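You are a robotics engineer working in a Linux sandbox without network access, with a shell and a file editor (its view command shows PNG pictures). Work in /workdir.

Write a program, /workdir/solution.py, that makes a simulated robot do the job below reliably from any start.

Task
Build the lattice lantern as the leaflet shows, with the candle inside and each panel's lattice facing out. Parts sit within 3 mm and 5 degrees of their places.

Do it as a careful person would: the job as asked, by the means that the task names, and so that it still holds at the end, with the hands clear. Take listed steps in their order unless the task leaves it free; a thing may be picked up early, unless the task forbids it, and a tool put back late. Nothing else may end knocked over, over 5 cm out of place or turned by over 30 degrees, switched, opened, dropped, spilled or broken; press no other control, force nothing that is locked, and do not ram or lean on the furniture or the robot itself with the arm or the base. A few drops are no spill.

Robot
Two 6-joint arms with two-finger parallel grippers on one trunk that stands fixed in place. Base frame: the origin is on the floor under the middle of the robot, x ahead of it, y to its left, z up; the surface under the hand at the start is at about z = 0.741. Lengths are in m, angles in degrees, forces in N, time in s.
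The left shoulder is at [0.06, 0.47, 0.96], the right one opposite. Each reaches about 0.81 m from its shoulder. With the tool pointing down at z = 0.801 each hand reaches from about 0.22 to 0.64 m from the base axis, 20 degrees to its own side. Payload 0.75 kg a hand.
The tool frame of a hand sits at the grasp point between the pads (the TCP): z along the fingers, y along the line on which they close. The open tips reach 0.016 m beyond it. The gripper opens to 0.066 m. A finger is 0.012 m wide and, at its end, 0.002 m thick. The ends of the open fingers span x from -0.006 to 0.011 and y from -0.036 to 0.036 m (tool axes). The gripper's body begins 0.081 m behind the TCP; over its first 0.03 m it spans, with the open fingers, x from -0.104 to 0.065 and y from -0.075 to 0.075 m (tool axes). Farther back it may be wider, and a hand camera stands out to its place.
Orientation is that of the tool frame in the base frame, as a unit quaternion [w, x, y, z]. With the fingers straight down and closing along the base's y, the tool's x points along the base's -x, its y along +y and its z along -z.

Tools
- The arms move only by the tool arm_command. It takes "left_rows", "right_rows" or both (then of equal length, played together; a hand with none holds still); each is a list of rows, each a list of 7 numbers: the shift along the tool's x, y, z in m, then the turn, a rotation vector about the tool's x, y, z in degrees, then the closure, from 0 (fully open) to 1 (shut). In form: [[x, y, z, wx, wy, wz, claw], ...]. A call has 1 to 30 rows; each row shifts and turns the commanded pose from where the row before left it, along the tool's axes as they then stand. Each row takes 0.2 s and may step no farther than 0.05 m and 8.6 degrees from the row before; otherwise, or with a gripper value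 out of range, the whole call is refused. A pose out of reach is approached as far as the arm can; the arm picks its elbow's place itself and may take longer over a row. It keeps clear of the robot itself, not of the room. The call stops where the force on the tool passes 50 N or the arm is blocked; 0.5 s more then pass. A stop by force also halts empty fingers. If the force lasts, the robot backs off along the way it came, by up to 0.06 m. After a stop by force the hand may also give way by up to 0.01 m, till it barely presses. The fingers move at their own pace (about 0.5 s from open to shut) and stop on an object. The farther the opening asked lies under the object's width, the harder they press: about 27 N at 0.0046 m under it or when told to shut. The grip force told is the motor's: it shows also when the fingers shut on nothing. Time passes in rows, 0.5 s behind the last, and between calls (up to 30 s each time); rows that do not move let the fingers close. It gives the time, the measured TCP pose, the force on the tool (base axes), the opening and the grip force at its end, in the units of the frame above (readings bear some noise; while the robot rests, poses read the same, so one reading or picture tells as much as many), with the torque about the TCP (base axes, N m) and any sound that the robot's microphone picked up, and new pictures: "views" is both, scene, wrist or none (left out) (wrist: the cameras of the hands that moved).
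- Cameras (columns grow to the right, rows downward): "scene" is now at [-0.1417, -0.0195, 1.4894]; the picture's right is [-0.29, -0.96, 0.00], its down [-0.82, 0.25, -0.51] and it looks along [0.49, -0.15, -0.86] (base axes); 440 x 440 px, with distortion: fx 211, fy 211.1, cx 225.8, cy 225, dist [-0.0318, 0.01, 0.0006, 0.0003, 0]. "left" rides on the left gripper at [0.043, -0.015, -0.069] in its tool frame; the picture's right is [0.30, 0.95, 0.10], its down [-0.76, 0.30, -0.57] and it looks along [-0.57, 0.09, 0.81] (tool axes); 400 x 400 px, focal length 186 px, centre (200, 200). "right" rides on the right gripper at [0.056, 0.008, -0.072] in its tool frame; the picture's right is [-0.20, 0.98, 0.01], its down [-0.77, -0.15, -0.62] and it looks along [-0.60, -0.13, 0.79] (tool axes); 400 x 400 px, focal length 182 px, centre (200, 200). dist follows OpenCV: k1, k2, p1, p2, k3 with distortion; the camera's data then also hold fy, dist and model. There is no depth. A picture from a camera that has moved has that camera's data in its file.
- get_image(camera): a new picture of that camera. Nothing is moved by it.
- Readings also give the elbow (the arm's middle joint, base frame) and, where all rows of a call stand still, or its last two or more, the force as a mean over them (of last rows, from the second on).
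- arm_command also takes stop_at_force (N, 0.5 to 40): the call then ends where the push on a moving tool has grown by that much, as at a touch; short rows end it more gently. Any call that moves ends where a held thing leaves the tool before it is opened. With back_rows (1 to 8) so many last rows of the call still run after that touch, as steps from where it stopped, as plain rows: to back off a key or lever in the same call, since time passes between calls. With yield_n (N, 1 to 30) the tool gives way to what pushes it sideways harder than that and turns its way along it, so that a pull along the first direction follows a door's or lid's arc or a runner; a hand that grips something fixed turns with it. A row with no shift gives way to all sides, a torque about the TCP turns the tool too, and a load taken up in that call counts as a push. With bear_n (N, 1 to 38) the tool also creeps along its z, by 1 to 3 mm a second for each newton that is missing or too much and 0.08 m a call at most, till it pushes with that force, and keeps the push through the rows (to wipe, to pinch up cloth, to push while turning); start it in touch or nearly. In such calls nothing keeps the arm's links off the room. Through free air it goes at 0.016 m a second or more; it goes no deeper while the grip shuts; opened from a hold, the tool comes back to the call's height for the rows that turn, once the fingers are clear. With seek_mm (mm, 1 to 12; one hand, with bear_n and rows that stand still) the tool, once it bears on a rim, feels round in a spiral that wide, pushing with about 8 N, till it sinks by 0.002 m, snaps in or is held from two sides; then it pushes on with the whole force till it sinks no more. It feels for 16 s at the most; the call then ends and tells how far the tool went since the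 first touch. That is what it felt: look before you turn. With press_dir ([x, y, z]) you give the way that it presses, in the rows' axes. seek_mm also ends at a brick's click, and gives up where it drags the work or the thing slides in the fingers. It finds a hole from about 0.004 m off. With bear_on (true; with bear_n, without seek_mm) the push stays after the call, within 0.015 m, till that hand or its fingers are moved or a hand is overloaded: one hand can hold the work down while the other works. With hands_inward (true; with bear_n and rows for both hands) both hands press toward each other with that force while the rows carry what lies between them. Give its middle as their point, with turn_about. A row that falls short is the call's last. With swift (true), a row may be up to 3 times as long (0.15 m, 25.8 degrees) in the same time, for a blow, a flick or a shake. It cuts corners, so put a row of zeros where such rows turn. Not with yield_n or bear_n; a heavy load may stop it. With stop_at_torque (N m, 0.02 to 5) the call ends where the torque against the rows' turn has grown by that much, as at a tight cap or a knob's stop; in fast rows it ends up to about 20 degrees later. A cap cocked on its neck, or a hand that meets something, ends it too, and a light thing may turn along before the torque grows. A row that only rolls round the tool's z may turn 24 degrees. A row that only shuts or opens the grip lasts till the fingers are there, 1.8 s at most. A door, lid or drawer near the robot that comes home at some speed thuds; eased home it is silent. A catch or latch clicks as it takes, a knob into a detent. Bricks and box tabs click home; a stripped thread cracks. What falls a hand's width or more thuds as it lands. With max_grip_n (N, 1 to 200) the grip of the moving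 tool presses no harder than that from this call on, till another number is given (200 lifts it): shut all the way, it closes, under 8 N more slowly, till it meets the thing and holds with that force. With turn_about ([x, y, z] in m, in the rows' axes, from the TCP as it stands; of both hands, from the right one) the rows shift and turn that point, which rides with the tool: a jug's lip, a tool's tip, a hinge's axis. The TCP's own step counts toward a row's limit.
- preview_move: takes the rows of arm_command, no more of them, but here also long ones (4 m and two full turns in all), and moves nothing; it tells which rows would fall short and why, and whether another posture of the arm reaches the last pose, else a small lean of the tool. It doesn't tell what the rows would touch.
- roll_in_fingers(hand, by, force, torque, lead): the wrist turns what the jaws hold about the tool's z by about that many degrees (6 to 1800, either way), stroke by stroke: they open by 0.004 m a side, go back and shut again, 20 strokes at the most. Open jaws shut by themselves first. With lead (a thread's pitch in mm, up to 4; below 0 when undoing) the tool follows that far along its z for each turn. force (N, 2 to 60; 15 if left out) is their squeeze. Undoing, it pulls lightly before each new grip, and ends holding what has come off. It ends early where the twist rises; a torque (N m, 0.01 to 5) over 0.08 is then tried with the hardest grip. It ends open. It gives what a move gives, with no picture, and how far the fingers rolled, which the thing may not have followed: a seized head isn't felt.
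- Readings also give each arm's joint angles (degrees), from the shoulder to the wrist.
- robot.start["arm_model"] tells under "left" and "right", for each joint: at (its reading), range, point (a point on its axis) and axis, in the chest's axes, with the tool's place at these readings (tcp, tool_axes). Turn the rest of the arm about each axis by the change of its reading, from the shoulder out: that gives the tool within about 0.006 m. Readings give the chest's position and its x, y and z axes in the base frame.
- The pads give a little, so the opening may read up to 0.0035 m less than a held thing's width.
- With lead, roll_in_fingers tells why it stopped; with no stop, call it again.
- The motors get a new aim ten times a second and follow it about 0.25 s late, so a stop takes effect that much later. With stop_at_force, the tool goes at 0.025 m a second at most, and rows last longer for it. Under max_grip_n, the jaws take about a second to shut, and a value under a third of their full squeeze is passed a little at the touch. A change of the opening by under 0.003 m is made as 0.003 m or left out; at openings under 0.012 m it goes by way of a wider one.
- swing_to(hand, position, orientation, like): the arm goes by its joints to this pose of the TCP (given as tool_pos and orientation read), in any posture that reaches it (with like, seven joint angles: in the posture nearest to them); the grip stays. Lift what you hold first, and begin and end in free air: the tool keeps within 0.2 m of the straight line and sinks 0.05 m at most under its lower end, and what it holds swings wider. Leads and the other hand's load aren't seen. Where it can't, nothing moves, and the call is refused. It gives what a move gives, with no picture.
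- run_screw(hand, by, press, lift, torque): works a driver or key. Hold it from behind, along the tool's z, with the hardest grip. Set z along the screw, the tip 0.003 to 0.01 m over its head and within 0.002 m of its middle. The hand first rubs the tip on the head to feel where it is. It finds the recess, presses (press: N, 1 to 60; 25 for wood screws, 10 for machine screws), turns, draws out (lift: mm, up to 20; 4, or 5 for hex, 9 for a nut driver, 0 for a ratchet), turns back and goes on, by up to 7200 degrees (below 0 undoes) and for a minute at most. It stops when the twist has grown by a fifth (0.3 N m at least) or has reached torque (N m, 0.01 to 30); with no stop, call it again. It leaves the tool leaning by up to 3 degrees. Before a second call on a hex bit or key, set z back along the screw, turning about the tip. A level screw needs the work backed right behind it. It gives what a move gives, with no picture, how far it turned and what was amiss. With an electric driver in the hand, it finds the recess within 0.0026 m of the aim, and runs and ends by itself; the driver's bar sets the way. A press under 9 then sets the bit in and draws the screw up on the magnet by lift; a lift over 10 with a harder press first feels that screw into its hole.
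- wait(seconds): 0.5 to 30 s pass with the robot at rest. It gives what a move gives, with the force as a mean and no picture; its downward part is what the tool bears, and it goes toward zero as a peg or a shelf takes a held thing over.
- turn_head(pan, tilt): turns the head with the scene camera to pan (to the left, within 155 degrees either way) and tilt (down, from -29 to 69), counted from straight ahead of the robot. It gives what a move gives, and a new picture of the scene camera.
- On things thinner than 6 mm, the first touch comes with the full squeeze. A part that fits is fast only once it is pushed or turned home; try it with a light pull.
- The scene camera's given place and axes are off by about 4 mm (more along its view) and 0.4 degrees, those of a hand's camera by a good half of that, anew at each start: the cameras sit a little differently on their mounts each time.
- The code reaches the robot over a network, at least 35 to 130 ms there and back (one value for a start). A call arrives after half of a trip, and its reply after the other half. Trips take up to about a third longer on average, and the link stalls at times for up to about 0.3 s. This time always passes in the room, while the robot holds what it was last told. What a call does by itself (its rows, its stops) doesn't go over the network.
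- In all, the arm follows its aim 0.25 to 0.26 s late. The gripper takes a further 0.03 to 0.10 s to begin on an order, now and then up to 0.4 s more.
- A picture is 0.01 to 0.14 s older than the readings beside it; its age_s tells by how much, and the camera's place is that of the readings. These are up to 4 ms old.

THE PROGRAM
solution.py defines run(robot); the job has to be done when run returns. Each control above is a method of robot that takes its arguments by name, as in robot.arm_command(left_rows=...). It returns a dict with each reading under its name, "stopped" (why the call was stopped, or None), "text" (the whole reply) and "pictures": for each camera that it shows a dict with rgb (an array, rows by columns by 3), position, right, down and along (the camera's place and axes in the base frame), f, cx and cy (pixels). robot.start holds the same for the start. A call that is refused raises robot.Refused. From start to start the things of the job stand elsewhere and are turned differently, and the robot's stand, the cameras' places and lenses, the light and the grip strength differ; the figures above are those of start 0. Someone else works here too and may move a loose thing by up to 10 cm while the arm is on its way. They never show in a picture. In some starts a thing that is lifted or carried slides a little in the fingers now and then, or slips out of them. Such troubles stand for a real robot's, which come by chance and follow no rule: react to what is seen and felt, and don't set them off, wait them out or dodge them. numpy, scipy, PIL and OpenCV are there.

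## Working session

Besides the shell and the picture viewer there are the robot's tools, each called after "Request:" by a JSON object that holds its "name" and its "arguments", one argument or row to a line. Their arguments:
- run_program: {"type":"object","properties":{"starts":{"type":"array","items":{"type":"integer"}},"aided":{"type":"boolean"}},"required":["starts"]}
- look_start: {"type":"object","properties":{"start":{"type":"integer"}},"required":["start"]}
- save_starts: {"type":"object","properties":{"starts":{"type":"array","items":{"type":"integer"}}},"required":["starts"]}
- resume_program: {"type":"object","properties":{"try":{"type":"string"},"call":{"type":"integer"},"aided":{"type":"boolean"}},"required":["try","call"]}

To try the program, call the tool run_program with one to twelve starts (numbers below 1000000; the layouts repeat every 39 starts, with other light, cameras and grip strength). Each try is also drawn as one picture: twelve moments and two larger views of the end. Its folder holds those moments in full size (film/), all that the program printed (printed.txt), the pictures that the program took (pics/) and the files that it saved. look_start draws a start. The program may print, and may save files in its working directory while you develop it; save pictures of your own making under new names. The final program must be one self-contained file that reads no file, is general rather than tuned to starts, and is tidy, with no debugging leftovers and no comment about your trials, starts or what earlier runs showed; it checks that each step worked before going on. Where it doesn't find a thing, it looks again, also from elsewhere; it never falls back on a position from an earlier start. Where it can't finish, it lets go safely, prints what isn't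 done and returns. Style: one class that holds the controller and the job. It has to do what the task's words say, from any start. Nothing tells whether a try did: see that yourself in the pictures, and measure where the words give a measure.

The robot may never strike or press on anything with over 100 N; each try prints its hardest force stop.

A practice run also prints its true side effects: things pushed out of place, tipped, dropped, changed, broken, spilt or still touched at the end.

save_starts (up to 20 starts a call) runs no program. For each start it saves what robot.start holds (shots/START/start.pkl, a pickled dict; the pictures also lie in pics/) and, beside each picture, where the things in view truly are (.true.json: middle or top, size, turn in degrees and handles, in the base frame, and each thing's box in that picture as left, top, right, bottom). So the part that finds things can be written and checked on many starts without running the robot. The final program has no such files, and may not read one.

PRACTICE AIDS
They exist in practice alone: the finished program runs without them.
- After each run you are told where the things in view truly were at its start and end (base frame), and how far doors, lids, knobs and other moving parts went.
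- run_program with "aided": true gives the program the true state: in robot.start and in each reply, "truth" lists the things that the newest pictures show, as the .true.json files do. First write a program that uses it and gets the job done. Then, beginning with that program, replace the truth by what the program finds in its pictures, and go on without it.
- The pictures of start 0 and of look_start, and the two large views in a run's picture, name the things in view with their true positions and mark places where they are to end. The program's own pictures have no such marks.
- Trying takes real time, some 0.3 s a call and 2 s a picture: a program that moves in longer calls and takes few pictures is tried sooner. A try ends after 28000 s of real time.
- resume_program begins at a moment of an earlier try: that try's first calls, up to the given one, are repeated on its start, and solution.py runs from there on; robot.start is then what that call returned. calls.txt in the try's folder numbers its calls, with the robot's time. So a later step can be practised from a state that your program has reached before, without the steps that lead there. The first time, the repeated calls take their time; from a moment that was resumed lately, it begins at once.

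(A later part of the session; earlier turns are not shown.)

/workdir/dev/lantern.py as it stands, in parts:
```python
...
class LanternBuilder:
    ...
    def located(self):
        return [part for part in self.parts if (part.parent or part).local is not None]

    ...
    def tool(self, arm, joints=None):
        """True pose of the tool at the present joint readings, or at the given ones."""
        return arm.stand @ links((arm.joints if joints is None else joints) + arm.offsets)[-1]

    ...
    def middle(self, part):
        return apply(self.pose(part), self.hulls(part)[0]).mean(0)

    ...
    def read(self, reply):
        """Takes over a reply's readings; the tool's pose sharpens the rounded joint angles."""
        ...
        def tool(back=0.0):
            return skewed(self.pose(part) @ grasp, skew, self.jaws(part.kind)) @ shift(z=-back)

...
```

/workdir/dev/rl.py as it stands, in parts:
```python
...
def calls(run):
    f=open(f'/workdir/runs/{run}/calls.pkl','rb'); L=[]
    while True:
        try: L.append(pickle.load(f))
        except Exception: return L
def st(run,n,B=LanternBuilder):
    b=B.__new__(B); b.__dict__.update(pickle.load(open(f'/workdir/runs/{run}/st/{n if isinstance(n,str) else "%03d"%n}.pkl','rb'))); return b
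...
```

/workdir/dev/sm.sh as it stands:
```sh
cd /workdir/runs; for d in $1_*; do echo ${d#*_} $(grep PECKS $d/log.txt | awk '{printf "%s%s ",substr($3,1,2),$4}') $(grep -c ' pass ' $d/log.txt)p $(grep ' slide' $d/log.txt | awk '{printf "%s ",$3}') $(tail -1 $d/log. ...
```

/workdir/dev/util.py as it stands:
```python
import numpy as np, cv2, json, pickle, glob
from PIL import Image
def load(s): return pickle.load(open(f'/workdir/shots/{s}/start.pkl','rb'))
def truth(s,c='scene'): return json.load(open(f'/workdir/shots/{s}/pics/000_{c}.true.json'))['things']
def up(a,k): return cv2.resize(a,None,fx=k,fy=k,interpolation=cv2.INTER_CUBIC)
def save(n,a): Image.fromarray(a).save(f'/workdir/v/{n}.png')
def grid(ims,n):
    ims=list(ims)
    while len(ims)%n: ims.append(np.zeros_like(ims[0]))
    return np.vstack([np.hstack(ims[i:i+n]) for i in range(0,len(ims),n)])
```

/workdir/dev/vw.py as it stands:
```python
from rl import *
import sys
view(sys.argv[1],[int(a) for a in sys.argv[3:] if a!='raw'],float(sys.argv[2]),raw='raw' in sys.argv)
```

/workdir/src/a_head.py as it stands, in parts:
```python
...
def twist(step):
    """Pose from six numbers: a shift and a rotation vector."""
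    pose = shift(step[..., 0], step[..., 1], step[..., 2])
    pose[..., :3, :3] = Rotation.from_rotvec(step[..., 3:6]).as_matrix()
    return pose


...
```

Request:
{"name": "run_program", "arguments": {
  "starts": [5,18,19,25,26,28,30,36]
}}

```text
start 5: the program ran to its end; ended at 1861 s after 876 calls; force stops 0; side effects: none; picture: runs/018_start5/film.png
truly, at the start (base frame, m): lantern base middle [0.553, 0.119, 0.757], turned 7.0 degrees; grooved post middle [0.436, 0.361, 0.829], turned -19.0 degrees; grooved post middle [0.497, 0.325, 0.829], turned -32.0 degrees; grooved post middle [0.4, 0.301, 0.829], turned -44.0 degrees; grooved post middle [0.461, 0.265, 0.829], turned 162.0 degrees; lattice panel middle [0.482, -0.064, 0.811], turned 97.0 degrees; lattice panel middle [0.538, -0.058, 0.811], turned 97.0 degrees; lattice panel middle [0.594, -0.051, 0.811], turned 97.0 degrees; lattice panel middle [0.65, -0.045, 0.811], turned 97.0 degrees; battery candle middle [0.409, 0.011, 0.765], turned -5.0 degrees; top rail middle [0.591, 0.353, 0.753], turned -77.0 degrees; top rail middle [0.317, -0.206, 0.753], turned 107.0 degrees; dark handle bar middle [0.382, 0.087, 0.757], turned -20.0 degrees; post holder middle [0.448, 0.313, 0.76], turned -121.0 degrees; panel holder middle [0.566, -0.055, 0.76], turned -83.0 degrees
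truly, at the end (base frame, m): lantern base middle [0.333, 0.062, 0.757], turned 7.0 degrees; grooved post middle [0.288, 0.004, 0.823], turned 7.0 degrees; grooved post middle [0.275, 0.108, 0.823], turned -83.0 degrees; grooved post middle [0.392, 0.016, 0.823], turned 97.0 degrees; grooved post middle [0.379, 0.12, 0.823], turned -173.0 degrees; lattice panel middle [0.327, 0.114, 0.823], turned -173.0 degrees; lattice panel middle [0.386, 0.068, 0.823], turned 97.0 degrees; lattice panel middle [0.282, 0.055, 0.823], turned -83.0 degrees; lattice panel middle [0.339, 0.01, 0.823], turned 7.0 degrees; battery candle middle [0.332, 0.062, 0.782], turned 80.0 degrees; top rail middle [0.385, 0.068, 0.886], turned -83.0 degrees; top rail middle [0.281, 0.056, 0.886], turned -83.0 degrees; dark handle bar middle [0.333, 0.062, 0.894], turned 7.0 degrees; candleholder middle [0.432, -0.533, 0.772], turned -15.0 degrees; post holder middle [0.443, 0.313, 0.76], turned -119.0 degrees; candleholder middle [0.558, -0.535, 0.769], turned -142.0 degrees
truly, parts that move: display tray left wall turns from 90 (shut) to 0 (open) degrees: -0 at the start, -0 to -0 on the way, -0 at the end
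767 Trouble: handle 1 does not go into its seat
855 Trouble: handle 1 does not go into its seat
fitted 12

start 18: the program ran to its end; ended at 1853 s after 902 calls; force stops 0; side effects: none; picture: runs/018_start18/film.png
truly, at the start (base frame, m): lantern base middle [0.541, -0.042, 0.745], turned -90.0 degrees; grooved post middle [0.337, 0.255, 0.817], turned 11.0 degrees; grooved post middle [0.401, 0.284, 0.817], turned -143.0 degrees; grooved post middle [0.365, 0.191, 0.817], turned -149.0 degrees; grooved post middle [0.429, 0.22, 0.817], turned 105.0 degrees; lattice panel middle [0.409, -0.231, 0.798], turned 67.0 degrees; lattice panel middle [0.461, -0.253, 0.798], turned 67.0 degrees; lattice panel middle [0.512, -0.274, 0.798], turned 67.0 degrees; lattice panel middle [0.563, -0.296, 0.798], turned 67.0 degrees; battery candle middle [0.577, 0.17, 0.753], turned -59.0 degrees; top rail middle [0.27, -0.124, 0.741], turned -88.0 degrees; top rail middle [0.374, -0.012, 0.741], turned -82.0 degrees; dark handle bar middle [0.298, 0.109, 0.745], turned -94.0 degrees; post holder middle [0.383, 0.238, 0.748], turned -66.0 degrees; panel holder middle [0.486, -0.264, 0.748], turned -113.0 degrees; leaflet middle [0.774, -0.007, 0.865], turned -81.0 degrees
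truly, at the end (base frame, m): lantern base middle [0.343, -0.063, 0.745], turned -91.0 degrees; grooved post middle [0.29, -0.114, 0.811], turned -1.0 degrees; grooved post middle [0.395, -0.012, 0.811], turned 179.0 degrees; grooved post middle [0.394, -0.115, 0.811], turned 89.0 degrees; grooved post middle [0.291, -0.011, 0.811], turned -91.0 degrees; lattice panel middle [0.343, -0.011, 0.81], turned 179.0 degrees; lattice panel middle [0.395, -0.064, 0.81], turned 89.0 degrees; lattice panel middle [0.343, -0.115, 0.81], turned -1.0 degrees; lattice panel middle [0.291, -0.062, 0.81], turned -91.0 degrees; battery candle middle [0.343, -0.062, 0.77], turned -97.0 degrees; top rail middle [0.343, -0.011, 0.873], turned 0.0 degrees; top rail middle [0.342, -0.115, 0.873], turned -1.0 degrees; dark handle bar middle [0.343, -0.063, 0.881], turned -91.0 degrees; candleholder middle [0.344, -0.538, 0.758], turned -69.0 degrees; post holder middle [0.386, 0.237, 0.748], turned -65.0 degrees; panel holder middle [0.486, -0.263, 0.748], turned -113.0 degrees
655 Trouble: rail 2 does not go into its seat
863 Trouble: handle 1 does not go into its seat
fitted 12

start 19: the program ran to its end; ended at 855 s after 360 calls; force stops 0; side effects: none; picture: runs/018_start19/film.png
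truly, at the start (base frame, m): lantern base middle [0.462, 0.141, 0.745], turned -150.0 degrees; grooved post middle [0.426, 0.401, 0.816], turned 70.0 degrees; grooved post middle [0.49, 0.377, 0.816], turned -21.0 degrees; grooved post middle [0.402, 0.337, 0.816], turned -32.0 degrees; grooved post middle [0.466, 0.313, 0.816], turned -97.0 degrees; lattice panel middle [0.342, -0.093, 0.798], turned 105.0 degrees; lattice panel middle [0.395, -0.079, 0.798], turned 105.0 degrees; lattice panel middle [0.448, -0.065, 0.798], turned 105.0 degrees; lattice panel middle [0.501, -0.051, 0.798], turned 105.0 degrees; battery candle middle [0.331, 0.269, 0.753], turned 59.0 degrees; top rail middle [0.407, -0.238, 0.741], turned -50.0 degrees; top rail middle [0.274, 0.416, 0.741], turned -12.0 degrees; dark handle bar middle [0.276, 0.259, 0.745], turned -67.0 degrees; panel holder middle [0.421, -0.072, 0.748], turned -75.0 degrees; post holder middle [0.446, 0.357, 0.748], turned -111.0 degrees
truly, at the end (base frame, m): lantern base middle [0.342, 0.061, 0.745], turned -165.0 degrees; grooved post middle [0.423, 0.396, 0.816], turned 72.0 degrees; grooved post middle [0.474, 0.38, 0.817], turned -18.0 degrees; grooved post middle [0.402, 0.331, 0.816], turned -22.0 degrees; grooved post middle [0.404, 0.025, 0.81], turned 106.0 degrees; lattice panel middle [0.342, -0.093, 0.798], turned 105.0 degrees; lattice panel middle [0.395, -0.079, 0.798], turned 105.0 degrees; lattice panel middle [0.448, -0.065, 0.798], turned 105.0 degrees; lattice panel middle [0.501, -0.051, 0.798], turned 105.0 degrees; battery candle middle [0.341, 0.061, 0.77], turned -2.0 degrees; top rail middle [0.407, -0.238, 0.741], turned -50.0 degrees; top rail middle [0.274, 0.416, 0.741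], turned -12.0 degrees; dark handle bar middle [0.276, 0.259, 0.745], turned -67.0 degrees; candleholder middle [0.336, -0.464, 0.762], turned -26.0 degrees; post holder middle [0.445, 0.353, 0.748], turned -108.0 degrees; display tray left wall middle [0.413, -0.531, 0.736], turned to -0.0 degrees (shut 90.0, open 0.0)
truly, parts that move: display tray left wall turns from 90 (shut) to 0 (open) degrees: -0 at the start, -0 to -0 on the way, -0 at the end
167 Trouble: the left hand has missed post 1
184 Trouble: the left hand has missed post 1
200 Trouble: the left hand has missed post 1
217 Trouble: the left hand has missed post 1
235 Trouble: the left hand has missed post 1
251 Trouble: the left hand has missed post 1
269 Trouble: the left hand has missed post 1
288 Trouble: the left hand has missed post 1
305 Trouble: the left hand has missed post 1
323 Trouble: the left hand has missed post 1
339 Trouble: the left hand has missed post 1
359 Trouble: the left hand has missed post 1
360 Not fitted: post 1, post 2, post 3, panel 1, panel 2, panel 3, panel 4, rail 1, rail 2, handle 1
fitted 2

start 25: the program ran to its end; ended at 1551 s after 689 calls; force stops 0; side effects: none; picture: runs/018_start25/film.png
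truly, at the start (base frame, m): lantern base middle [0.51, 0.139, 0.754], turned 76.0 degrees; grooved post middle [0.465, 0.349, 0.823], turned 108.0 degrees; grooved post middle [0.529, 0.369, 0.823], turned 11.0 degrees; grooved post middle [0.486, 0.285, 0.823], turned -162.0 degrees; grooved post middle [0.55, 0.305, 0.823], turned -175.0 degrees; lattice panel middle [0.424, -0.034, 0.805], turned 97.0 degrees; lattice panel middle [0.477, -0.027, 0.805], turned 97.0 degrees; lattice panel middle [0.531, -0.02, 0.805], turned 97.0 degrees; lattice panel middle [0.584, -0.013, 0.805], turned 97.0 degrees; battery candle middle [0.317, 0.053, 0.762], turned -154.0 degrees; top rail middle [0.391, 0.2, 0.75], turned -94.0 degrees; top rail middle [0.296, 0.294, 0.75], turned -105.0 degrees; dark handle bar middle [0.538, -0.204, 0.754], turned -18.0 degrees; panel holder middle [0.504, -0.023, 0.757], turned -83.0 degrees; post holder middle [0.507, 0.327, 0.757], turned -72.0 degrees; candleholder middle [0.48, -0.394, 0.768], turned -81.0 degrees
truly, at the end (base frame, m): lantern base middle [0.312, 0.099, 0.754], turned 91.0 degrees; grooved post middle [0.263, 0.048, 0.817], turned 1.0 degrees; grooved post middle [0.261, 0.147, 0.817], turned -89.0 degrees; grooved post middle [0.363, 0.05, 0.817], turned 91.0 degrees; grooved post middle [0.361, 0.149, 0.817], turned -179.0 degrees; lattice panel middle [0.262, 0.097, 0.817], turned -89.0 degrees; lattice panel middle [0.362, 0.099, 0.817], turned 91.0 degrees; lattice panel middle [0.311, 0.148, 0.817], turned -179.0 degrees; lattice panel middle [0.313, 0.049, 0.817], turned 1.0 degrees; top rail middle [0.313, 0.049, 0.876], turned -179.0 degrees; top rail middle [0.311, 0.148, 0.876], turned 1.0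 degrees; dark handle bar middle [0.312, 0.098, 0.884], turned 91.0 degrees; candleholder middle [0.372, -0.46, 0.768], turned -29.0 degrees; candleholder middle [0.48, -0.394, 0.768], turned -81.0 degrees; post holder middle [0.507, 0.327, 0.757], turned -73.0 degrees; display tray left wall middle [0.374, -0.578, 0.745], turned to -0.0 degrees (shut 90.0, open 0.0)
truly, parts that move: display tray left wall turns from 90 (shut) to 0 (open) degrees: -0 at the start, -0 to -0 on the way, -0 at the end
fitted 12

start 26: the program ran to its end; ended at 1427 s after 662 calls; force stops 0; side effects: none; picture: runs/018_start26/film.png
truly, at the start (base frame, m): lantern base middle [0.55, -0.018, 0.75], turned 55.0 degrees; grooved post middle [0.533, 0.207, 0.822], turned -180.0 degrees; grooved post middle [0.602, 0.221, 0.822], turned 96.0 degrees; grooved post middle [0.547, 0.138, 0.822], turned 1.0 degrees; grooved post middle [0.616, 0.152, 0.822], turned -92.0 degrees; lattice panel middle [0.43, -0.284, 0.803], turned 118.0 degrees; lattice panel middle [0.48, -0.258, 0.803], turned 118.0 degrees; lattice panel middle [0.529, -0.231, 0.803], turned 118.0 degrees; lattice panel middle [0.579, -0.205, 0.803], turned 118.0 degrees; battery candle middle [0.335, -0.034, 0.758], turned 110.0 degrees; top rail middle [0.334, 0.12, 0.746], turned 89.0 degrees; top rail middle [0.479, -0.44, 0.746], turned -121.0 degrees; dark handle bar middle [0.404, 0.313, 0.75], turned 154.0 degrees; post holder middle [0.574, 0.18, 0.753], turned -79.0 degrees; panel holder middle [0.505, -0.244, 0.753], turned -62.0 degrees
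truly, at the end (base frame, m): lantern base middle [0.371, -0.054, 0.75], turned 8.0 degrees; grooved post middle [0.312, -0.01, 0.816], turned -82.0 degrees; grooved post middle [0.43, -0.098, 0.816], turned 98.0 degrees; grooved post middle [0.327, -0.113, 0.816], turned 8.0 degrees; grooved post middle [0.415, 0.005, 0.816], turned -172.0 degrees; lattice panel middle [0.364, -0.002, 0.815], turned -172.0 degrees; lattice panel middle [0.423, -0.046, 0.815], turned 98.0 degrees; lattice panel middle [0.32, -0.061, 0.815], turned -82.0 degrees; lattice panel middle [0.379, -0.106, 0.815], turned 8.0 degrees; battery candle middle [0.371, -0.055, 0.775], turned 172.0 degrees; top rail middle [0.32, -0.061, 0.878], turned 98.0 degrees; top rail middle [0.423, -0.046, 0.878], turned 98.0 degrees; dark handle bar middle [0.371, -0.054, 0.886], turned 8.0 degrees; candleholder middle [0.36, -0.534, 0.767], turned -111.0 degrees; candleholder middle [0.522, -0.586, 0.763], turned -42.0 degrees; panel holder middle [0.503, -0.246, 0.753], turned -62.0 degrees
truly, parts that move: display tray left ear turns from 90 (shut) to 0 (open) degrees: -0 at the start, -0 to -0 on the way, -0 at the end
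fitted 12

start 28: the program ran to its end; ended at 1591 s after 702 calls; force stops 0; side effects: none; picture: runs/018_start28/film.png
truly, at the start (base frame, m): lantern base middle [0.534, 0.166, 0.749], turned -62.0 degrees; grooved post middle [0.48, 0.381, 0.825], turned -141.0 degrees; grooved post middle [0.526, 0.438, 0.825], turned 155.0 degrees; grooved post middle [0.538, 0.335, 0.825], turned -41.0 degrees; grooved post middle [0.584, 0.393, 0.825], turned 39.0 degrees; lattice panel middle [0.415, -0.042, 0.805], turned 98.0 degrees; lattice panel middle [0.473, -0.034, 0.805], turned 98.0 degrees; lattice panel middle [0.531, -0.026, 0.805], turned 98.0 degrees; lattice panel middle [0.59, -0.018, 0.805], turned 98.0 degrees; battery candle middle [0.327, 0.184, 0.757], turned -148.0 degrees; top rail middle [0.322, 0.458, 0.745], turned -35.0 degrees; top rail middle [0.385, 0.293, 0.745], turned 80.0 degrees; dark handle bar middle [0.501, -0.235, 0.749], turned -36.0 degrees; panel holder middle [0.502, -0.03, 0.752], turned -82.0 degrees; post holder middle [0.532, 0.387, 0.752], turned -38.0 degrees; candleholder middle [0.3, -0.424, 0.766], turned -94.0 degrees
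truly, at the end (base frame, m): lantern base middle [0.338, 0.107, 0.749], turned -77.0 degrees; grooved post middle [0.273, 0.148, 0.818], turned -77.0 degrees; grooved post middle [0.38, 0.173, 0.818], turned -167.0 degrees; grooved post middle [0.297, 0.042, 0.818], turned 13.0 degrees; grooved post middle [0.404, 0.066, 0.818], turned 103.0 degrees; lattice panel middle [0.285, 0.095, 0.818], turned -77.0 degrees; lattice panel middle [0.326, 0.16, 0.818], turned -167.0 degrees; lattice panel middle [0.391, 0.119, 0.818], turned 103.0 degrees; lattice panel middle [0.351, 0.054, 0.818], turned 13.0 degrees; battery candle middle [0.339, 0.106, 0.775], turned 107.0 degrees; top rail middle [0.326, 0.16, 0.883], turned 13.0 degrees; top rail middle [0.351, 0.054, 0.883], turned 13.0 degrees; dark handle bar middle [0.338, 0.107, 0.892], turned 103.0 degrees; candleholder middle [0.3, -0.424, 0.766], turned -94.0 degrees; candleholder middle [0.499, -0.456, 0.76], turned -151.0 degrees; display tray left wall middle [0.367, -0.537, 0.739], turned to -0.0 degrees (shut 90.0, open 0.0)
truly, parts that move: display tray left wall turns from 90 (shut) to 0 (open) degrees: -0 at the start, -0 to -0 on the way, -0 at the end
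188 Trouble: the right arm finds no free way
189 Trouble: the right arm finds no free way
189 Trouble: the right arm finds no free way
189 Trouble: the right arm finds no free way
189 Trouble: the right arm finds no free way
189 Trouble: the right arm finds no free way
fitted 12

start 30: the program ran to its end; ended at 1714 s after 829 calls; force stops 0; side effects: none; picture: runs/018_start30/film.png
truly, at the start (base frame, m): lantern base middle [0.585, -0.039, 0.759], turned -174.0 degrees; grooved post middle [0.446, 0.23, 0.837], turned 111.0 degrees; grooved post middle [0.518, 0.252, 0.837], turned 29.0 degrees; grooved post middle [0.469, 0.158, 0.837], turned -163.0 degrees; grooved post middle [0.541, 0.18, 0.837], turned -163.0 degrees; lattice panel middle [0.408, -0.272, 0.817], turned 69.0 degrees; lattice panel middle [0.465, -0.293, 0.817], turned 69.0 degrees; lattice panel middle [0.521, -0.315, 0.817], turned 69.0 degrees; lattice panel middle [0.578, -0.336, 0.817], turned 69.0 degrees; battery candle middle [0.312, -0.159, 0.767], turned -46.0 degrees; top rail middle [0.394, 0.119, 0.754], turned 106.0 degrees; top rail middle [0.41, -0.064, 0.754], turned -129.0 degrees; dark handle bar middle [0.587, -0.211, 0.759], turned 173.0 degrees; panel holder middle [0.493, -0.304, 0.762], turned -111.0 degrees; post holder middle [0.493, 0.205, 0.762], turned -73.0 degrees
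truly, at the end (base frame, m): lantern base middle [0.427, -0.06, 0.759], turned -173.0 degrees; grooved post middle [0.49, -0.108, 0.83], turned 98.0 degrees; grooved post middle [0.379, -0.122, 0.83], turned 7.0 degrees; grooved post middle [0.476, 0.004, 0.83], turned -172.0 degrees; grooved post middle [0.364, -0.011, 0.83], turned -82.0 degrees; lattice panel middle [0.483, -0.052, 0.83], turned 98.0 degrees; lattice panel middle [0.372, -0.067, 0.83], turned -82.0 degrees; lattice panel middle [0.434, -0.115, 0.83], turned 7.0 degrees; battery candle middle [0.427, -0.061, 0.786], turned -103.0 degrees; top rail middle [0.42, -0.004, 0.897], turned -173.0 degrees; top rail middle [0.434, -0.115, 0.897], turned 7.0 degrees; dark handle bar middle [0.427, -0.06, 0.906], turned -83.0 degrees; panel holder middle [0.493, -0.304, 0.762], turned -111.0 degrees; candleholder middle [0.302, -0.614, 0.772], turned -111.0 degrees; candleholder middle [0.449, -0.66, 0.772], turned -126.0 degrees; post holder middle [0.493, 0.205, 0.762], turned -73.0 degrees
245 Trouble: post 1 does not go into its seat
fitted 12

start 36: the program ran to its end; ended at 1632 s after 756 calls; force stops 0; side effects: none; picture: runs/018_start36/film.png
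truly, at the start (base frame, m): lantern base middle [0.555, -0.02, 0.748], turned -145.0 degrees; grooved post middle [0.488, 0.232, 0.817], turned 142.0 degrees; grooved post middle [0.532, 0.282, 0.817], turned 48.0 degrees; grooved post middle [0.537, 0.188, 0.817], turned -132.0 degrees; grooved post middle [0.582, 0.237, 0.817], turned 53.0 degrees; lattice panel middle [0.288, -0.173, 0.799], turned 72.0 degrees; lattice panel middle [0.339, -0.189, 0.799], turned 72.0 degrees; lattice panel middle [0.39, -0.205, 0.799], turned 72.0 degrees; lattice panel middle [0.441, -0.221, 0.799], turned 72.0 degrees; battery candle middle [0.386, -0.06, 0.756], turned 140.0 degrees; top rail middle [0.421, -0.425, 0.744], turned -86.0 degrees; top rail middle [0.396, 0.224, 0.744], turned -113.0 degrees; dark handle bar middle [0.36, 0.081, 0.748], turned 31.0 degrees; panel holder middle [0.365, -0.197, 0.751], turned -108.0 degrees; post holder middle [0.535, 0.235, 0.751], turned -42.0 degrees
truly, at the end (base frame, m): lantern base middle [0.356, 0.003, 0.748], turned -173.0 degrees; grooved post middle [0.301, 0.046, 0.811], turned -83.0 degrees; grooved post middle [0.399, 0.058, 0.811], turned -173.0 degrees; grooved post middle [0.411, -0.04, 0.811], turned 97.0 degrees; grooved post middle [0.313, -0.052, 0.811], turned 7.0 degrees; lattice panel middle [0.35, 0.052, 0.811], turned -173.0 degrees; lattice panel middle [0.307, -0.003, 0.811], turned -83.0 degrees; lattice panel middle [0.405, 0.009, 0.811], turned 97.0 degrees; battery candle middle [0.356, 0.003, 0.772], turned -153.0 degrees; top rail middle [0.362, -0.046, 0.87], turned -173.0 degrees; top rail middle [0.35, 0.052, 0.87], turned -173.0 degrees; dark handle bar middle [0.356, 0.003, 0.878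], turned 97.0 degrees; candleholder middle [0.481, -0.528, 0.764], turned -45.0 degrees; candleholder middle [0.332, -0.613, 0.761], turned -80.0 degrees; panel holder middle [0.364, -0.197, 0.751], turned -108.0 degrees; post holder middle [0.531, 0.236, 0.751], turned -42.0 degrees
truly, parts that move: display tray left ear turns from 90 (shut) to 0 (open) degrees: -0 at the start, -0 to -0 on the way, -0 at the end
fitted 12
```

```bash
cd /workdir/dev; sh sm.sh 018; awk '$1>=100 && $1<=205' ../runs/018_start19/log.txt | grep -v "low\|peck" | cut -c1-150 | head -70
```

```text
start18 ca1 po3 po1 po1 po1 pa2 pa2 pa3 pa2 ra1 ra12 ra11 ha12 ha4 0p base base base 902 END fitted 12 cpu 79
start19 ca1 po2 0p base 360 END fitted 2 cpu 41
start25 ca1 po1 po1 po1 po1 pa2 pa2 pa2 pa2 ra1 ra1 ha9 1p base base base 689 END fitted 12 cpu 78
start26 ca1 po3 po1 po1 po1 pa2 pa2 pa2 pa2 ra1 ra1 ha2 0p base base 662 END fitted 12 cpu 64
start28 ca1 po2 po1 po1 po2 pa2 pa2 pa2 pa2 ra1 ra1 ha3 1p base base base 702 END fitted 12 cpu 90
start30 ca5 po3 po1 po1 po1 po1 pa2 pa3 pa4 pa2 ra1 ra1 ha10 1p base base 829 END fitted 12 cpu 76
start36 ca3 po2 po8 po1 po0 pa2 pa2 pa2 pa2 ra1 ra1 ha5 0p base base base 756 END fitted 12 cpu 71
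start5 ca1 po3 po2 po1 po2 pa2 pa2 pa4 pa2 ra1 ra1 ha12 ha12 ha1 2p base base base rack 876 END fitted 12 cpu 94
103  check candle 1
103   refit candle 1 0.65 [ 0.6  1.2 -0.2 -0.2 -0.8 -1.2]
103  placed candle 1
103 === step post cpu=17 s=0.9805 z=0.7340
110   refit holder 1 0.67 [ 0.5 -0.2  0.   0.   0.  -0.2]
110   refit post 1 0.44 [ -0.8  -0.1  -0.4   0.1  -0.1 175.2]
110   refit post 2 0.47 [ -0.4  -0.1  -0.5   0.1   0.  -89.5]
110   refit post 3 0.45 [ -0.7  -0.3  -0.4   0.2   0.1 169.1]
110   refit post 4 0.49 [ -0.9  -0.1  -0.1   0.2   0.6 107. ]
113   refit post 1 0.43 [-0.8 -0.1  0.2 -0.   0.   2. ]
113   refit post 2 0.48 [-0.  -0.1 -0.1 -0.1  0.   0.1]
113   refit post 3 0.45 [ 0.  -0.1 -0.   0.  -0.  -0.2]
113   refit post 4 0.47 [ 0.2  0.1  0.1  0.2 -0.  -2.3]
115   refit post 2 0.46 [-0.2 -0.   0.  -0.   0.   0.1]
115   refit post 3 0.45 [ 0.1 -0.1  0.1  0.1 -0.   0.3]
118    missed left post 4:1
118   refit post 3 0.46 [-0.1 -0.2  0.1 -0.1  0.1 -0. ]
118  pick post 4 left tilt 12 [  0.    0.  106.1] skew 0
121    missed left panel 2:1
121    confirm holder 1 0.47 [441.4 355.5] 159.4
126   closed w=18.7 [ 0.1  0.2 -0.   0.3  0.2  0.1]
127  insert post 4 left [ 51.  -51.    9.8]
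132    missed left panel 4:1
132   refit post 4 0.47 [ 0.5 -0.7  0.3 -0.3 -0.4 -1.1]
132    confirm base 1 0.55 [336.4  59.6] 14.5 now [ 2.1  0.2 24.9 -0.1 -0.7 -1. ]
135    missed left panel 4:1
135   refit post 4 0.46 [ 0.6  0.2 -0.4  0.  -0.2 -0.2]
135    confirm base 1 0.55 [336.4  59.7] 14.6 now [ 0.6  1.1 16.5  0.1 -0.2 -0.8]
140    missed left panel 4:1
140   refit post 4 0.46 [ 2.2  1.  -0.2  0.5 -1.1 -0.8]
140    confirm base 1 0.54 [336.4  59.7] 14.6 now [ 2.3  0.4 18.9  0.1 -1.9 -0.2]
143    missed right post 4:1
144   refit post 4 0.44 [-0.9  0.1 -0.4  0.2  1.2 -0.3]
144    confirm base 1 0.53 [336.3  59.5] 14.6 now [0.4 0.  6.2 0.1 1.  0.3]
145   PECKS post 2
149  check post 4
149   refit post 4 0.44 [ 0.4 -0.2 -0.3  0.  -0.2 -0.1]
149  placed post 4
149 === step post cpu=24 s=0.9806 z=0.7340
153    missed left handle 1:1
155   refit holder 1 0.59 [ 0.3 -0.2  0.   0.   0.  -0.1]
155  pick post 1 left tilt 0 [  0.   0. 105.] skew 0
159    missed left post 1:1 post 3:1
159    confirm holder 1 0.32 [441.1 351.4] 162.2
167 PRINT Trouble: the left hand has missed post 1
167 === step post cpu=25 s=0.9806 z=0.7340
170    missed left handle 1:1
172    missed left handle 1:2
172   refit holder 1 0.59 [ 0.1 -0.4  0.   0.   0.  -0.2]
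172  pick post 1 left tilt 0 [  0.   0. 105.] skew 0
176    missed left post 1:2 post 3:2
176    confirm holder 1 0.30 [441.3 351.7] 162.2
184 PRINT Trouble: the left hand has missed post 1
184 === step post cpu=26 s=0.9806 z=0.7340
187    missed left rail 2:1 handle 1:3
189    missed left handle 1:4
189   refit holder 1 0.58 [ 0.1 -0.   0.   0.   0.  -0.3]
189  pick post 1 left tilt 0 [  0.   0. 105.] skew 0
193    missed left post 1:3 post 3:3
193    confirm holder 1 0.32 [441.4 351.6] 162.2
200 PRINT Trouble: the left hand has missed post 1
200 === step post cpu=28 s=0.9807 z=0.7340
203    missed left rail 2:1 handle 1:5
205    missed left handle 1:6
205   refit holder 1 0.59 [ 0.3  0.   0.   0.   0.  -0.2]
205  pick post 1 left tilt 0 [  0.   0. 105.] skew 0
```

```bash
cd /workdir/dev; python vw.py 018_start19 1.2 118 121 132 153 155 159
```

```text
(no output)
```

View /workdir/v/a.png

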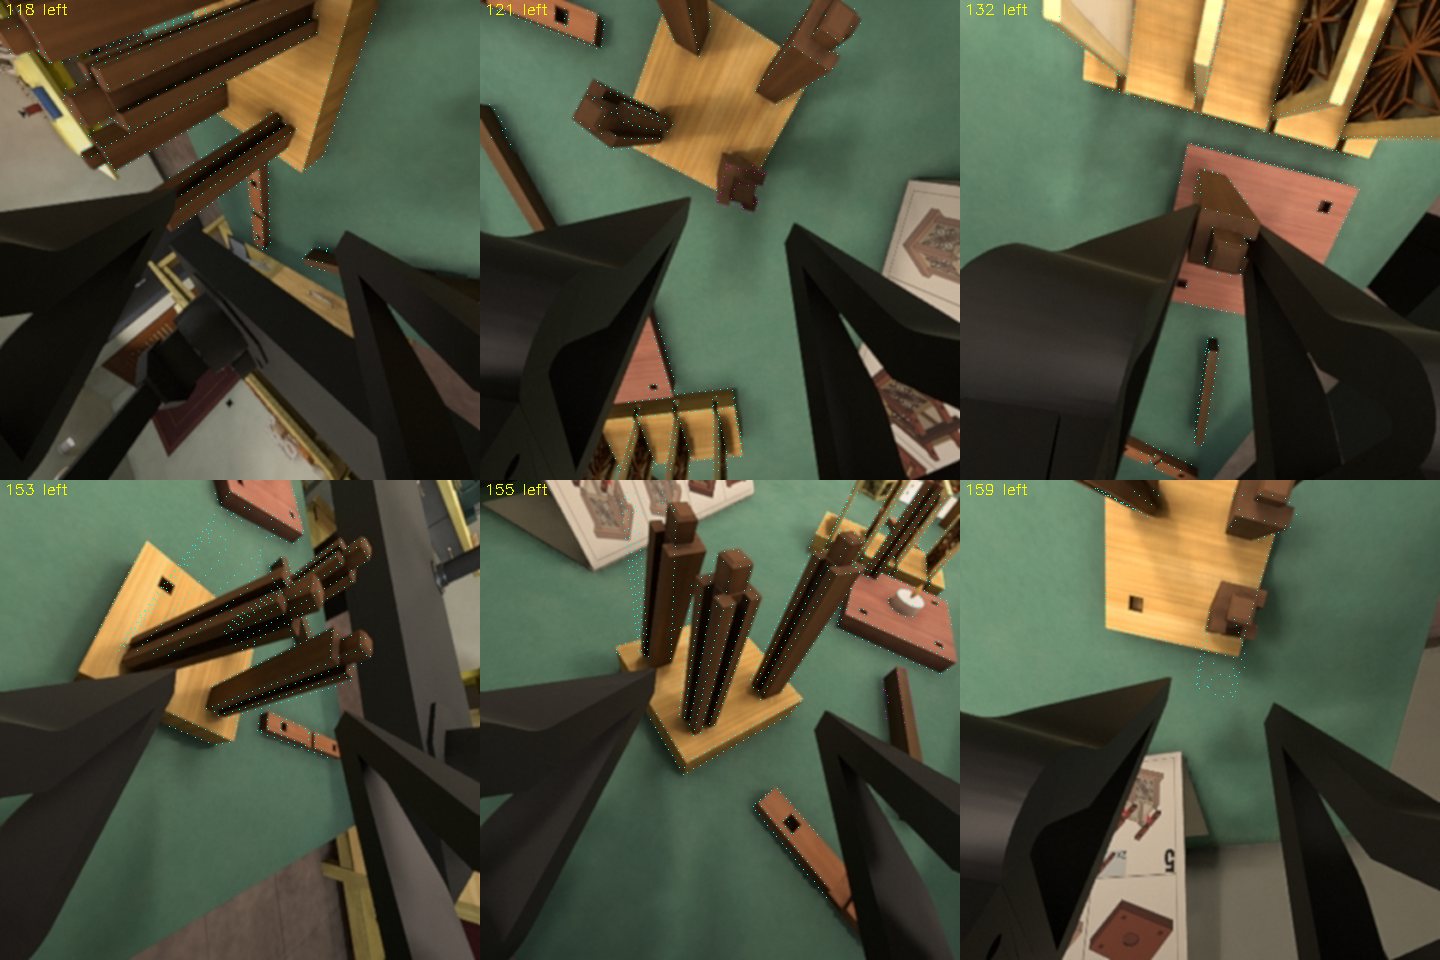

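```bash
cd /workdir/dev; cat > y7.py <<'E'
from rl import *
import sys
run,a,c,ref=sys.argv[1],*map(int,sys.argv[2:5]); b=st(run,ref); C=calls(run)
for n,k,kw,r in C[a-1:c]:
    if k!='arm_command': print(n,k,kw); continue
    h=list(kw)[0][:-5]; arm=b.arms[h=='right']; b.read(C[n-2][3]); T=b.tool(arm); P=[]
    for row in kw[h+'_rows']: T=T@twist(np.r_[row[:3],np.array(row[3:6])*DEG]); P.append((T@PINCH)[:3,3]*1000)
    b.read(r); print(n,h,len(P),'w %.1f'%(r[h+'_width']*1000),'F',np.array(r[h+'_force']),'end',(b.tool(arm)@PINCH)[:3,3]*1000,arm.joints/DEG)
    if 'v' in sys.argv: print('      ',' '.join('%.0f,%.0f,%.0f'%tuple(p) for p in P))
print(*[(p.name,b.middle(p)*1000) for p in b.located() if p.kind==sys.argv[5]])
E
python y7.py 018_start19 122 131 121 post v
```

```text
Traceback (most recent call last):
  File "/workdir/dev/y7.py", line 6, in <module>
    h=list(kw)[0][:-5]; arm=b.arms[h=='right']; b.read(C[n-2][3]); T=b.tool(arm); P=[]
                                                ~~~~~~^^^^^^^^^^^
  File "/workdir/dev/lantern.py", line 881, in read
    joints = np.delete(reply[f"{arm.name}_joint angles"], 2) * [mirror, 1, 1, mirror, 1, mirror] * DEG
                       ~~~~~^^^^^^^^^^^^^^^^^^^^^^^^^^^^
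KeyError: 'left_joint angles'
```

```bash
cd /workdir/dev; sed -i "s/b.read(C\[n-2\]\[3\])/b.read([x for x in C[:n-1] if x[1]!='get_image'][-1][3])/" y7.py; python y7.py 018_start19 122 131 121 post v
```

```text
122 left 5 w 36.0 F [ 0.6 -1.4  2.8] end [459.4 302.3 900.1] [-27.8  22.3  88.9  10.9  73.   65.6]
       460,302,902 460,302,902 460,302,902 460,302,902 460,302,902
123 left 6 w 36.0 F [ 2.6 -1.   3.1] end [460.5 306.3 881.5] [-27.1  22.9  91.6  10.7  68.7  65.8]
       459,302,900 460,305,890 460,307,881 460,307,881 460,307,881 460,307,881
124 left 6 w 36.0 F [ 2.  -1.2  3.3] end [460.8 308.3 863. ] [-26.9  24.3  93.2  11.1  65.6  65.6]
       461,307,882 461,309,873 462,311,864 462,311,864 462,311,864 462,311,864
125 left 4 w 36.0 F [ 2.  -2.1  2.8] end [461.5 311.1 855.6] [-26.5  25.2  93.4  11.1  65.1  65.6]
       461,311,856 461,311,856 461,311,856 461,311,856
126 left 5 w 18.7 F [ 0.8 -0.9  2.6] end [461.7 311.3 855.7] [-26.5  25.2  93.4  11.2  65.1  65.6]
       462,311,856 462,311,856 462,311,856 462,311,856 462,311,856
127 left 8 w 18.7 F [ 0.3  0.1 -5.9] end [462.  311.8 892.6] [-26.3  21.9  90.9  10.5  70.3  67. ]
       465,309,866 468,307,876 467,307,888 467,307,899 466,307,911 466,307,911 466,307,911 466,307,911
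128 left 30 w 18.7 F [-4.5  6.1  0.9] end [409.6  40.3 895.2] [ -48.4   34.4   69.4   -5.4   64.3 -137.6]
       464,310,908 462,310,890 462,301,889 462,291,888 462,282,888 462,272,887 462,262,886 461,252,885 461,243,884 460,233,883 459,223,883 457,213,882 456,203,881 454,193,880 453,183,880 451,173,879 449,163,879 446,153,878 444,143,878 441,133,877 439,124,877 436,114,877 433,104,876 429,94,876 426,85,876 422,75,876 418,66,875 414,57,875 410,47,875 406,38,875
129 left 6 w 18.7 F [-5.8  8.5  0.2] end [397.8  24.2 874.6] [ -50.    37.2   68.5   -6.6   63.2 -152.6]
       405,31,895 400,22,895 399,25,875 399,25,875 399,25,875 399,25,875
130 right 18 w 66.0 F [-6.5 -1.5  3.9] end [ 437.3 -185.5  841.2] [11.5 48.8 87.5 73.  85.5  2. ]
       354,-421,1063 362,-400,1044 369,-380,1025 375,-359,1007 381,-339,990 386,-320,973 391,-301,957 397,-284,942 402,-267,926 408,-252,911 414,-237,895 420,-224,879 427,-213,862 434,-203,845 441,-194,826 441,-194,826 441,-194,826 441,-194,826
131 get_image {'camera': 'right'}
('post 1', array([486.2, 375.5, 815.1])) ('post 2', array([421.8, 400.6, 814.6])) ('post 3', array([397.5, 335.4, 815.1])) ('post 4', array([462.4, 310.1, 815.1]))
```

```bash
cd /workdir/dev; awk '$1>=170 && $1<=196' ../runs/018_start28/log.txt | grep -v "low\|peck" | cut -c1-150; python y7.py 018_start28 184 192 183 post;  awk '$1>=575 && $1<=656' ../runs/018_start18/log.txt | grep -v "low " | cut -c1-120 | head -70
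```

```text
172   refit post 3 0.45 [ 0.  -0.1  0.1 -0.1 -0.   0.1]
172   refit post 4 0.46 [ 0.  -0.   0.  -0.  -0.   0.3]
175   refit post 4 0.46 [-0.1  0.1 -0.  -0.   0.  -0.2]
175  pick post 1 left tilt 0 [  0.   0. 112.] skew 0
179    confirm holder 1 0.52 [532.2 388.2] 142.3
185   closed w=20.3 [ 0.6 -0.5 -0.6  0.1 -0.1 -0.7]
186  insert post 1 left [-54.5 -54.5  10.5]
188 PRINT Trouble: the right arm finds no free way
188 === step post cpu=36 s=1.0487 z=0.7367
188  insert post 1 left [-54.5 -54.5  10.5]
189 PRINT Trouble: the right arm finds no free way
189 === step post cpu=37 s=1.0487 z=0.7367
189  insert post 1 left [-54.5 -54.5  10.5]
189 PRINT Trouble: the right arm finds no free way
189 === step post cpu=38 s=1.0487 z=0.7367
189  insert post 1 left [-54.5 -54.5  10.5]
189 PRINT Trouble: the right arm finds no free way
189 === step post cpu=39 s=1.0487 z=0.7367
189  insert post 1 left [-54.5 -54.5  10.5]
189 PRINT Trouble: the right arm finds no free way
189 === step post cpu=40 s=1.0487 z=0.7367
189  insert post 1 left [-54.5 -54.5  10.5]
189 PRINT Trouble: the right arm finds no free way
189 === step post cpu=41 s=1.0487 z=0.7367
189  insert post 1 left [-54.5 -54.5  10.5]
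193   refit post 1 0.44 [-0.1 -0.5 -1.1  0.5  0.4  1.2]
193    confirm base 1 0.63 [339.8 107.5] 103.2 now [ 0.6 -1.7 28.4  0.1  0.1  0.8]
196   refit post 1 0.44 [-0.2 -0.   0.6  0.2  0.2  1.1]
196    confirm base 1 0.63 [339.8 107.4] 103.3 now [-0.7 -0.9 21.6  0.   0.3  0.1]
576    missed right base 1:1 post 3:1 candle 1:1
576   refit rail 2 0.46 [ 0.9  0.2  0.1  0.3 -0.1  0. ]
576    confirm base 1 0.41 [338.5 -60.1] -1.7 now [ 3.5 -0.3 26.6  0.7 -1.1  1.4]
579    missed right panel 2:1 candle 1:2
579   refit rail 2 0.49 [-0.6 -0.1  0.1  0.2 -0.1  0.2]
579    confirm base 1 0.39 [340.1 -61.4] -0.4 now [ 0.9 -1.2 19.   0.2  0.2 -0.8]
584    missed right panel 2:2 candle 1:3
584   refit rail 2 0.48 [ 0.   0.1 -0.1 -0.2 -0.7  0.2]
584    confirm base 1 0.40 [340.  -61.5] -0.7 now [-1.7  1.  17.3 -0.3 -0.3  0.6]
584       peck 12 drift [0. 0.] [-1.6 -0.6]
589    missed right panel 2:3 post 3:1 candle 1:4
589   refit rail 2 0.48 [-0.1  0.1  0.2  0.   0.2  0.1]
589    confirm base 1 0.41 [340.1 -61.7] -0.5 now [ 0.2  0.  20.4  0.4  0.3 -0.1]
589       peck 12 drift [-0.5 -0.2] [-1.  -1.3]
594    missed right panel 2:4 candle 1:5
594   refit rail 2 0.49 [-0.2 -0.   0.2 -0.2  0.8  0. ]
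594    confirm base 1 0.38 [339.9 -61.7] -0.6 now [-0.6 -0.4 19.  -0.5  0.8  0.2]
594       peck 12 drift [-0.8 -0.5] [-0.9 -1.7]
599    missed right panel 1:1 panel 2:5 post 3:1 candle 1:6
599   refit rail 2 0.46 [ 0.3  0.3 -0.2  0.5 -0.6  0.1]
599    confirm base 1 0.40 [339.9 -61.7] -0.6 now [ 0.1  1.2 20.6  0.4 -0.4 -0.3]
599       peck 12 drift [-1.  -0.9] [-0.8 -0.7]
605    missed right panel 2:6 candle 1:7
605   refit rail 2 0.48 [-0.3 -0.1 -0.   0.3 -0.3 -0. ]
605    confirm base 1 0.39 [339.8 -61.9] -0.5 now [ 0.2 -0.2 18.9 -0.3 -0.1 -0. ]
605       peck 12 drift [-1.1 -1. ] [ 0.6 -0.4]
611    missed right panel 2:7 post 3:1 candle 1:8
611   refit rail 2 0.47 [-0.1 -0.   0.1 -0.  -0.3  0.1]
611    confirm base 1 0.37 [339.8 -61.9] -0.6 now [ 1.4 -1.1 20.9  0.1 -0.2  0.1]
611       peck 12 drift [-1.  -1.1] [ 0.7 -2.2]
616    missed right panel 1:1 panel 2:8 post 3:2 candle 1:9
616   refit rail 2 0.46 [-0.2  0.2 -0.1 -0.2 -0.1 -0. ]
616    confirm base 1 0.38 [339.7 -61.8] -0.6 now [-0.5  1.  18.5 -1.  -0.2 -0. ]
616       peck 12 drift [-0.9 -1.3] [-0.5 -0.8]
623    missed right panel 2:9 post 3:1 candle 1:10
623   refit rail 2 0.45 [ 0.3  0.  -0.3  0.4 -0.4 -0.1]
623    confirm base 1 0.41 [339.8 -62. ] -0.6 now [-0.3  0.5 20.7  0.1 -0.2  0.1]
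623       peck 12 drift [-1.  -1.4] [-0.4  0.4]
629    missed right panel 2:10 post 3:2 candle 1:11
629   refit rail 2 0.48 [ 0.  -0.   0.  -0.1 -0.2  0. ]
629    confirm base 1 0.39 [339.7 -62. ] -0.6 now [ 1.8 -0.7 20.2 -0.3 -0.1  0.4]
629       peck 12 drift [-1.  -1.4] [ 1.6 -1.4]
636    missed right panel 2:11 candle 1:12
636   refit rail 2 0.48 [-0.   0.1  0.1 -0.  -0.5 -0. ]
636    confirm base 1 0.40 [339.8 -62. ] -0.6 now [ 0.4  0.  21.1 -0.2 -0.3  0.2]
636       peck 12 drift [-0.9 -1.5] [-0.4 -1. ]
643    missed right panel 2:12 candle 1:13
643   refit rail 2 0.47 [-0.1  0.   0.1 -0.1 -0.1  0. ]
643    confirm base 1 0.38 [339.8 -61.9] -0.6 now [ 0.4  0.7 19.9 -0.2 -0.1  0.1]
643       peck 12 drift [-0.9 -1.6] [-0.2  0.3]
654    missed right panel 2:13 candle 1:14
654   refit rail 2 0.46 [ 0.3  0.1 -0.2  0.1 -0.1 -0.1]
654    confirm base 1 0.39 [339.9 -62. ] -0.5 now [ 0.8  0.8 21.3  0.1 -0.2  0.2]
654       peck 12 drift [-0.9 -1.6] [0.1 0.3]
654   PECKS rail 12
655 PRINT Trouble: rail 2 does not go into its seat
655 === step rail cpu=62 s=0.9953 z=0.7360
655  insert rail 2 right [  0.   51.8 131.4]Traceback (most recent call last):
  File "/workdir/dev/y7.py", line 3, in <module>
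    run,a,c,ref=sys.argv[1],*map(int,sys.argv[2:5]); b=st(run,ref); C=calls(run)
                                                       ~~^^^^^^^^^
  File "/workdir/dev/rl.py", line 10, in st
    b=B.__new__(B); b.__dict__.update(pickle.load(open(f'/workdir/runs/{run}/st/{n if isinstance(n,str) else "%03d"%n}.pkl','rb'))); return b
                                                  ~~~~^^^^^^^^^^^^^^^^^^^^^^^^^^^^^^^^^^^^^^^^^^^^^^^^^^^^^^^^^^^^^^^^^^^^^^^^^^^
FileNotFoundError: [Errno 2] No such file or directory: '/workdir/runs/018_start28/st/183.pkl'
```

```bash
cd /workdir/dev; awk '$1>=655 && $1<=730' ../runs/018_start18/log.txt | grep  "peck\|check\|refit\|PECKS" | cut -c1-120 | tail -12; python vw.py 018_start18 1.3 575 576 642 643 660 661
```

```text
696   refit rail 2 0.48 [-0.  -0.1  0.1 -0.6  0.8  0. ]
696       peck 12 drift [-1.2 -0.9] [-0.2 -2.2]
702   refit rail 2 0.49 [ 0.1 -0.2  0.2 -0.5  1.1 -0.1]
702       peck 12 drift [-1.2 -1.1] [-0.5 -0.4]
710   refit rail 2 0.46 [-0.  -0.2  0.3 -0.2  1.4 -0.2]
713   refit rail 2 0.47 [-0.6 -0.2  0.5 -0.6  0.1 -0. ]
713       peck 12 drift [-1.3 -1.2] [0.9 0.2]
718   refit rail 2 0.46 [-0.2 -0.  -0.2  0.   2.9 -0.1]
718       peck 12 drift [-1.2 -1.2] IN
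722   refit rail 2 0.44 [-0.  -0.1  0.4 -0.2  3.7 -0.2]
729   refit rail 2 0.47 [ 0.1 -0.  -0.4  0.1 -0.2 -0.2]
729       peck 12 drift [-1.2 -1.2] [ 0.4 -0.4]
```

View /workdir/v/a.png

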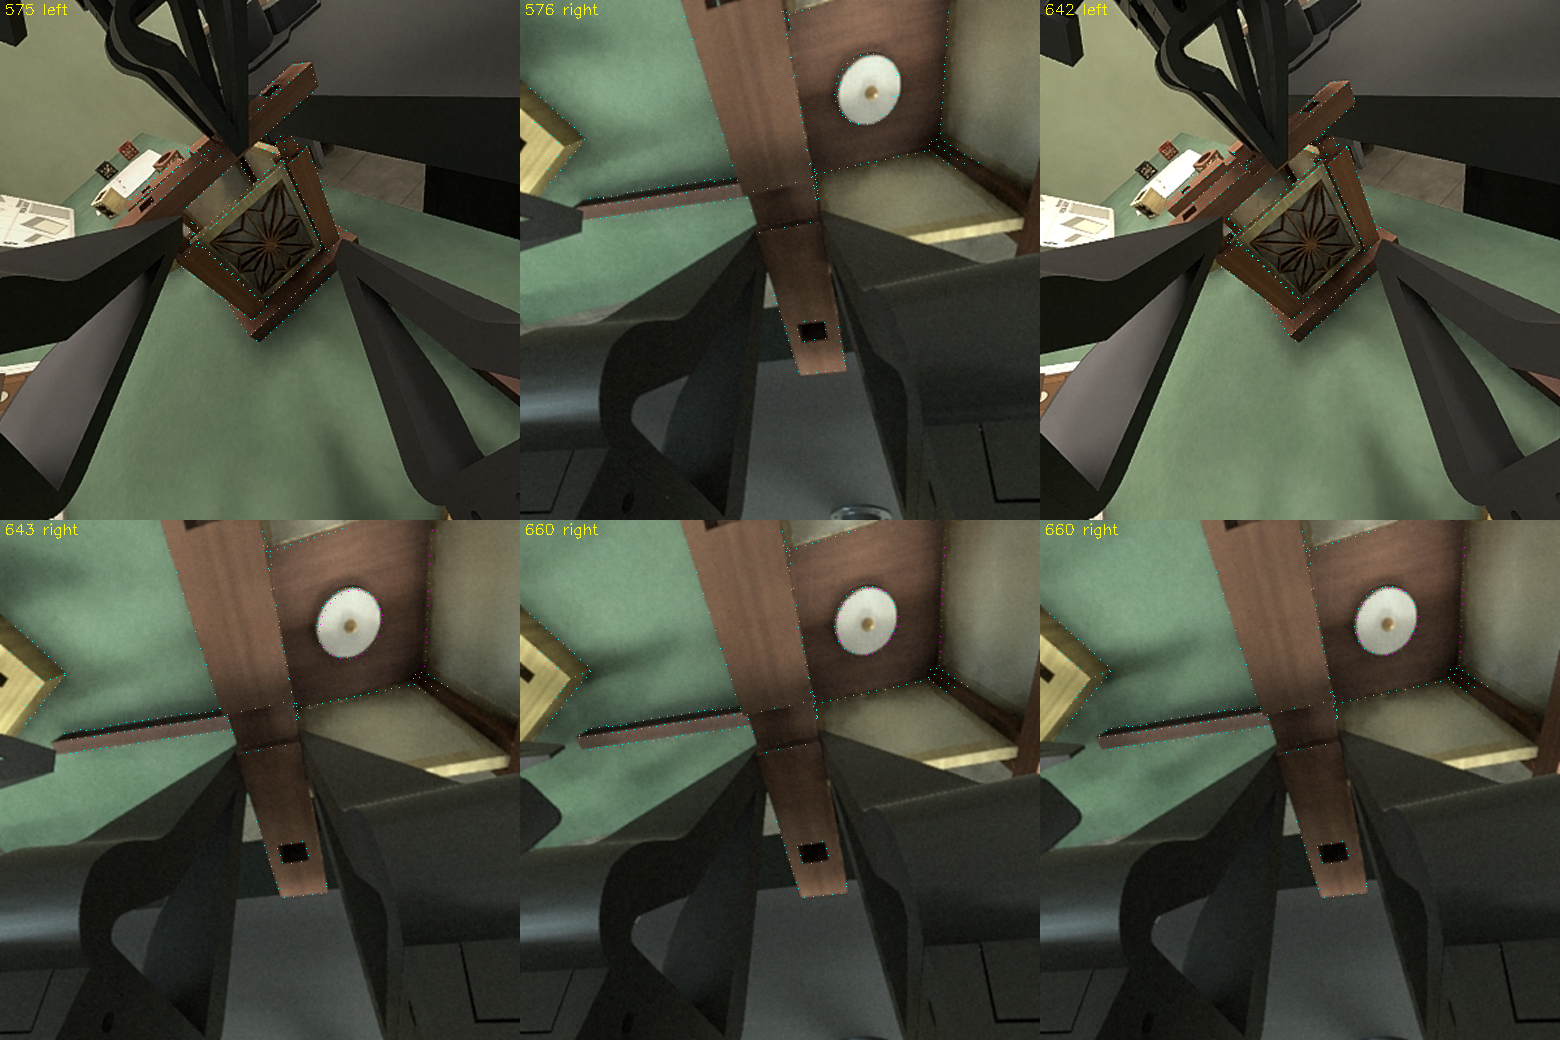

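```bash
cd /workdir/dev; cat > y8.py <<'E'
import glob,re,sys,numpy as np
np.set_printoptions(precision=1,suppress=True,linewidth=200)
D={}
for f in sum((sorted(glob.glob(f'/workdir/runs/{r}_*/log.txt')) for r in sys.argv[1:]),[]):
    if '016_start19' in f: continue
    n=0
    for l in open(f):
        if ' insert ' in l: k=l.split()[2]; n=0
        if ' now ' in l: now=np.array(re.findall(r'-?\d+\.\d*',l.split('now')[1]),float); sc=float(l.split()[4])
        if ' peck ' in l:
            n+=1
            if 'IN' in l: D.setdefault(k+(l.split()[2] if k=='panel' else ''),[]).append((f.split('/')[3],l.split()[0],n,sc,now)); n=0
for k,v in D.items():
    A=np.array([x[4] for x in v]); print(k,len(v),'pecks %.1f'%np.mean([x[2] for x in v]),'mean',A.mean(0),'sd',A.std(0))
for x in D['handle']: print(*x)
E
python y8.py 014 016 018
```

```text
Traceback (most recent call last):
  File "/workdir/dev/y8.py", line 9, in <module>
    if ' now ' in l: now=np.array(re.findall(r'-?\d+\.\d*',l.split('now')[1]),float); sc=float(l.split()[4])
                                                                                         ~~~~~^^^^^^^^^^^^^^
ValueError: could not convert string to float: 'in'
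```

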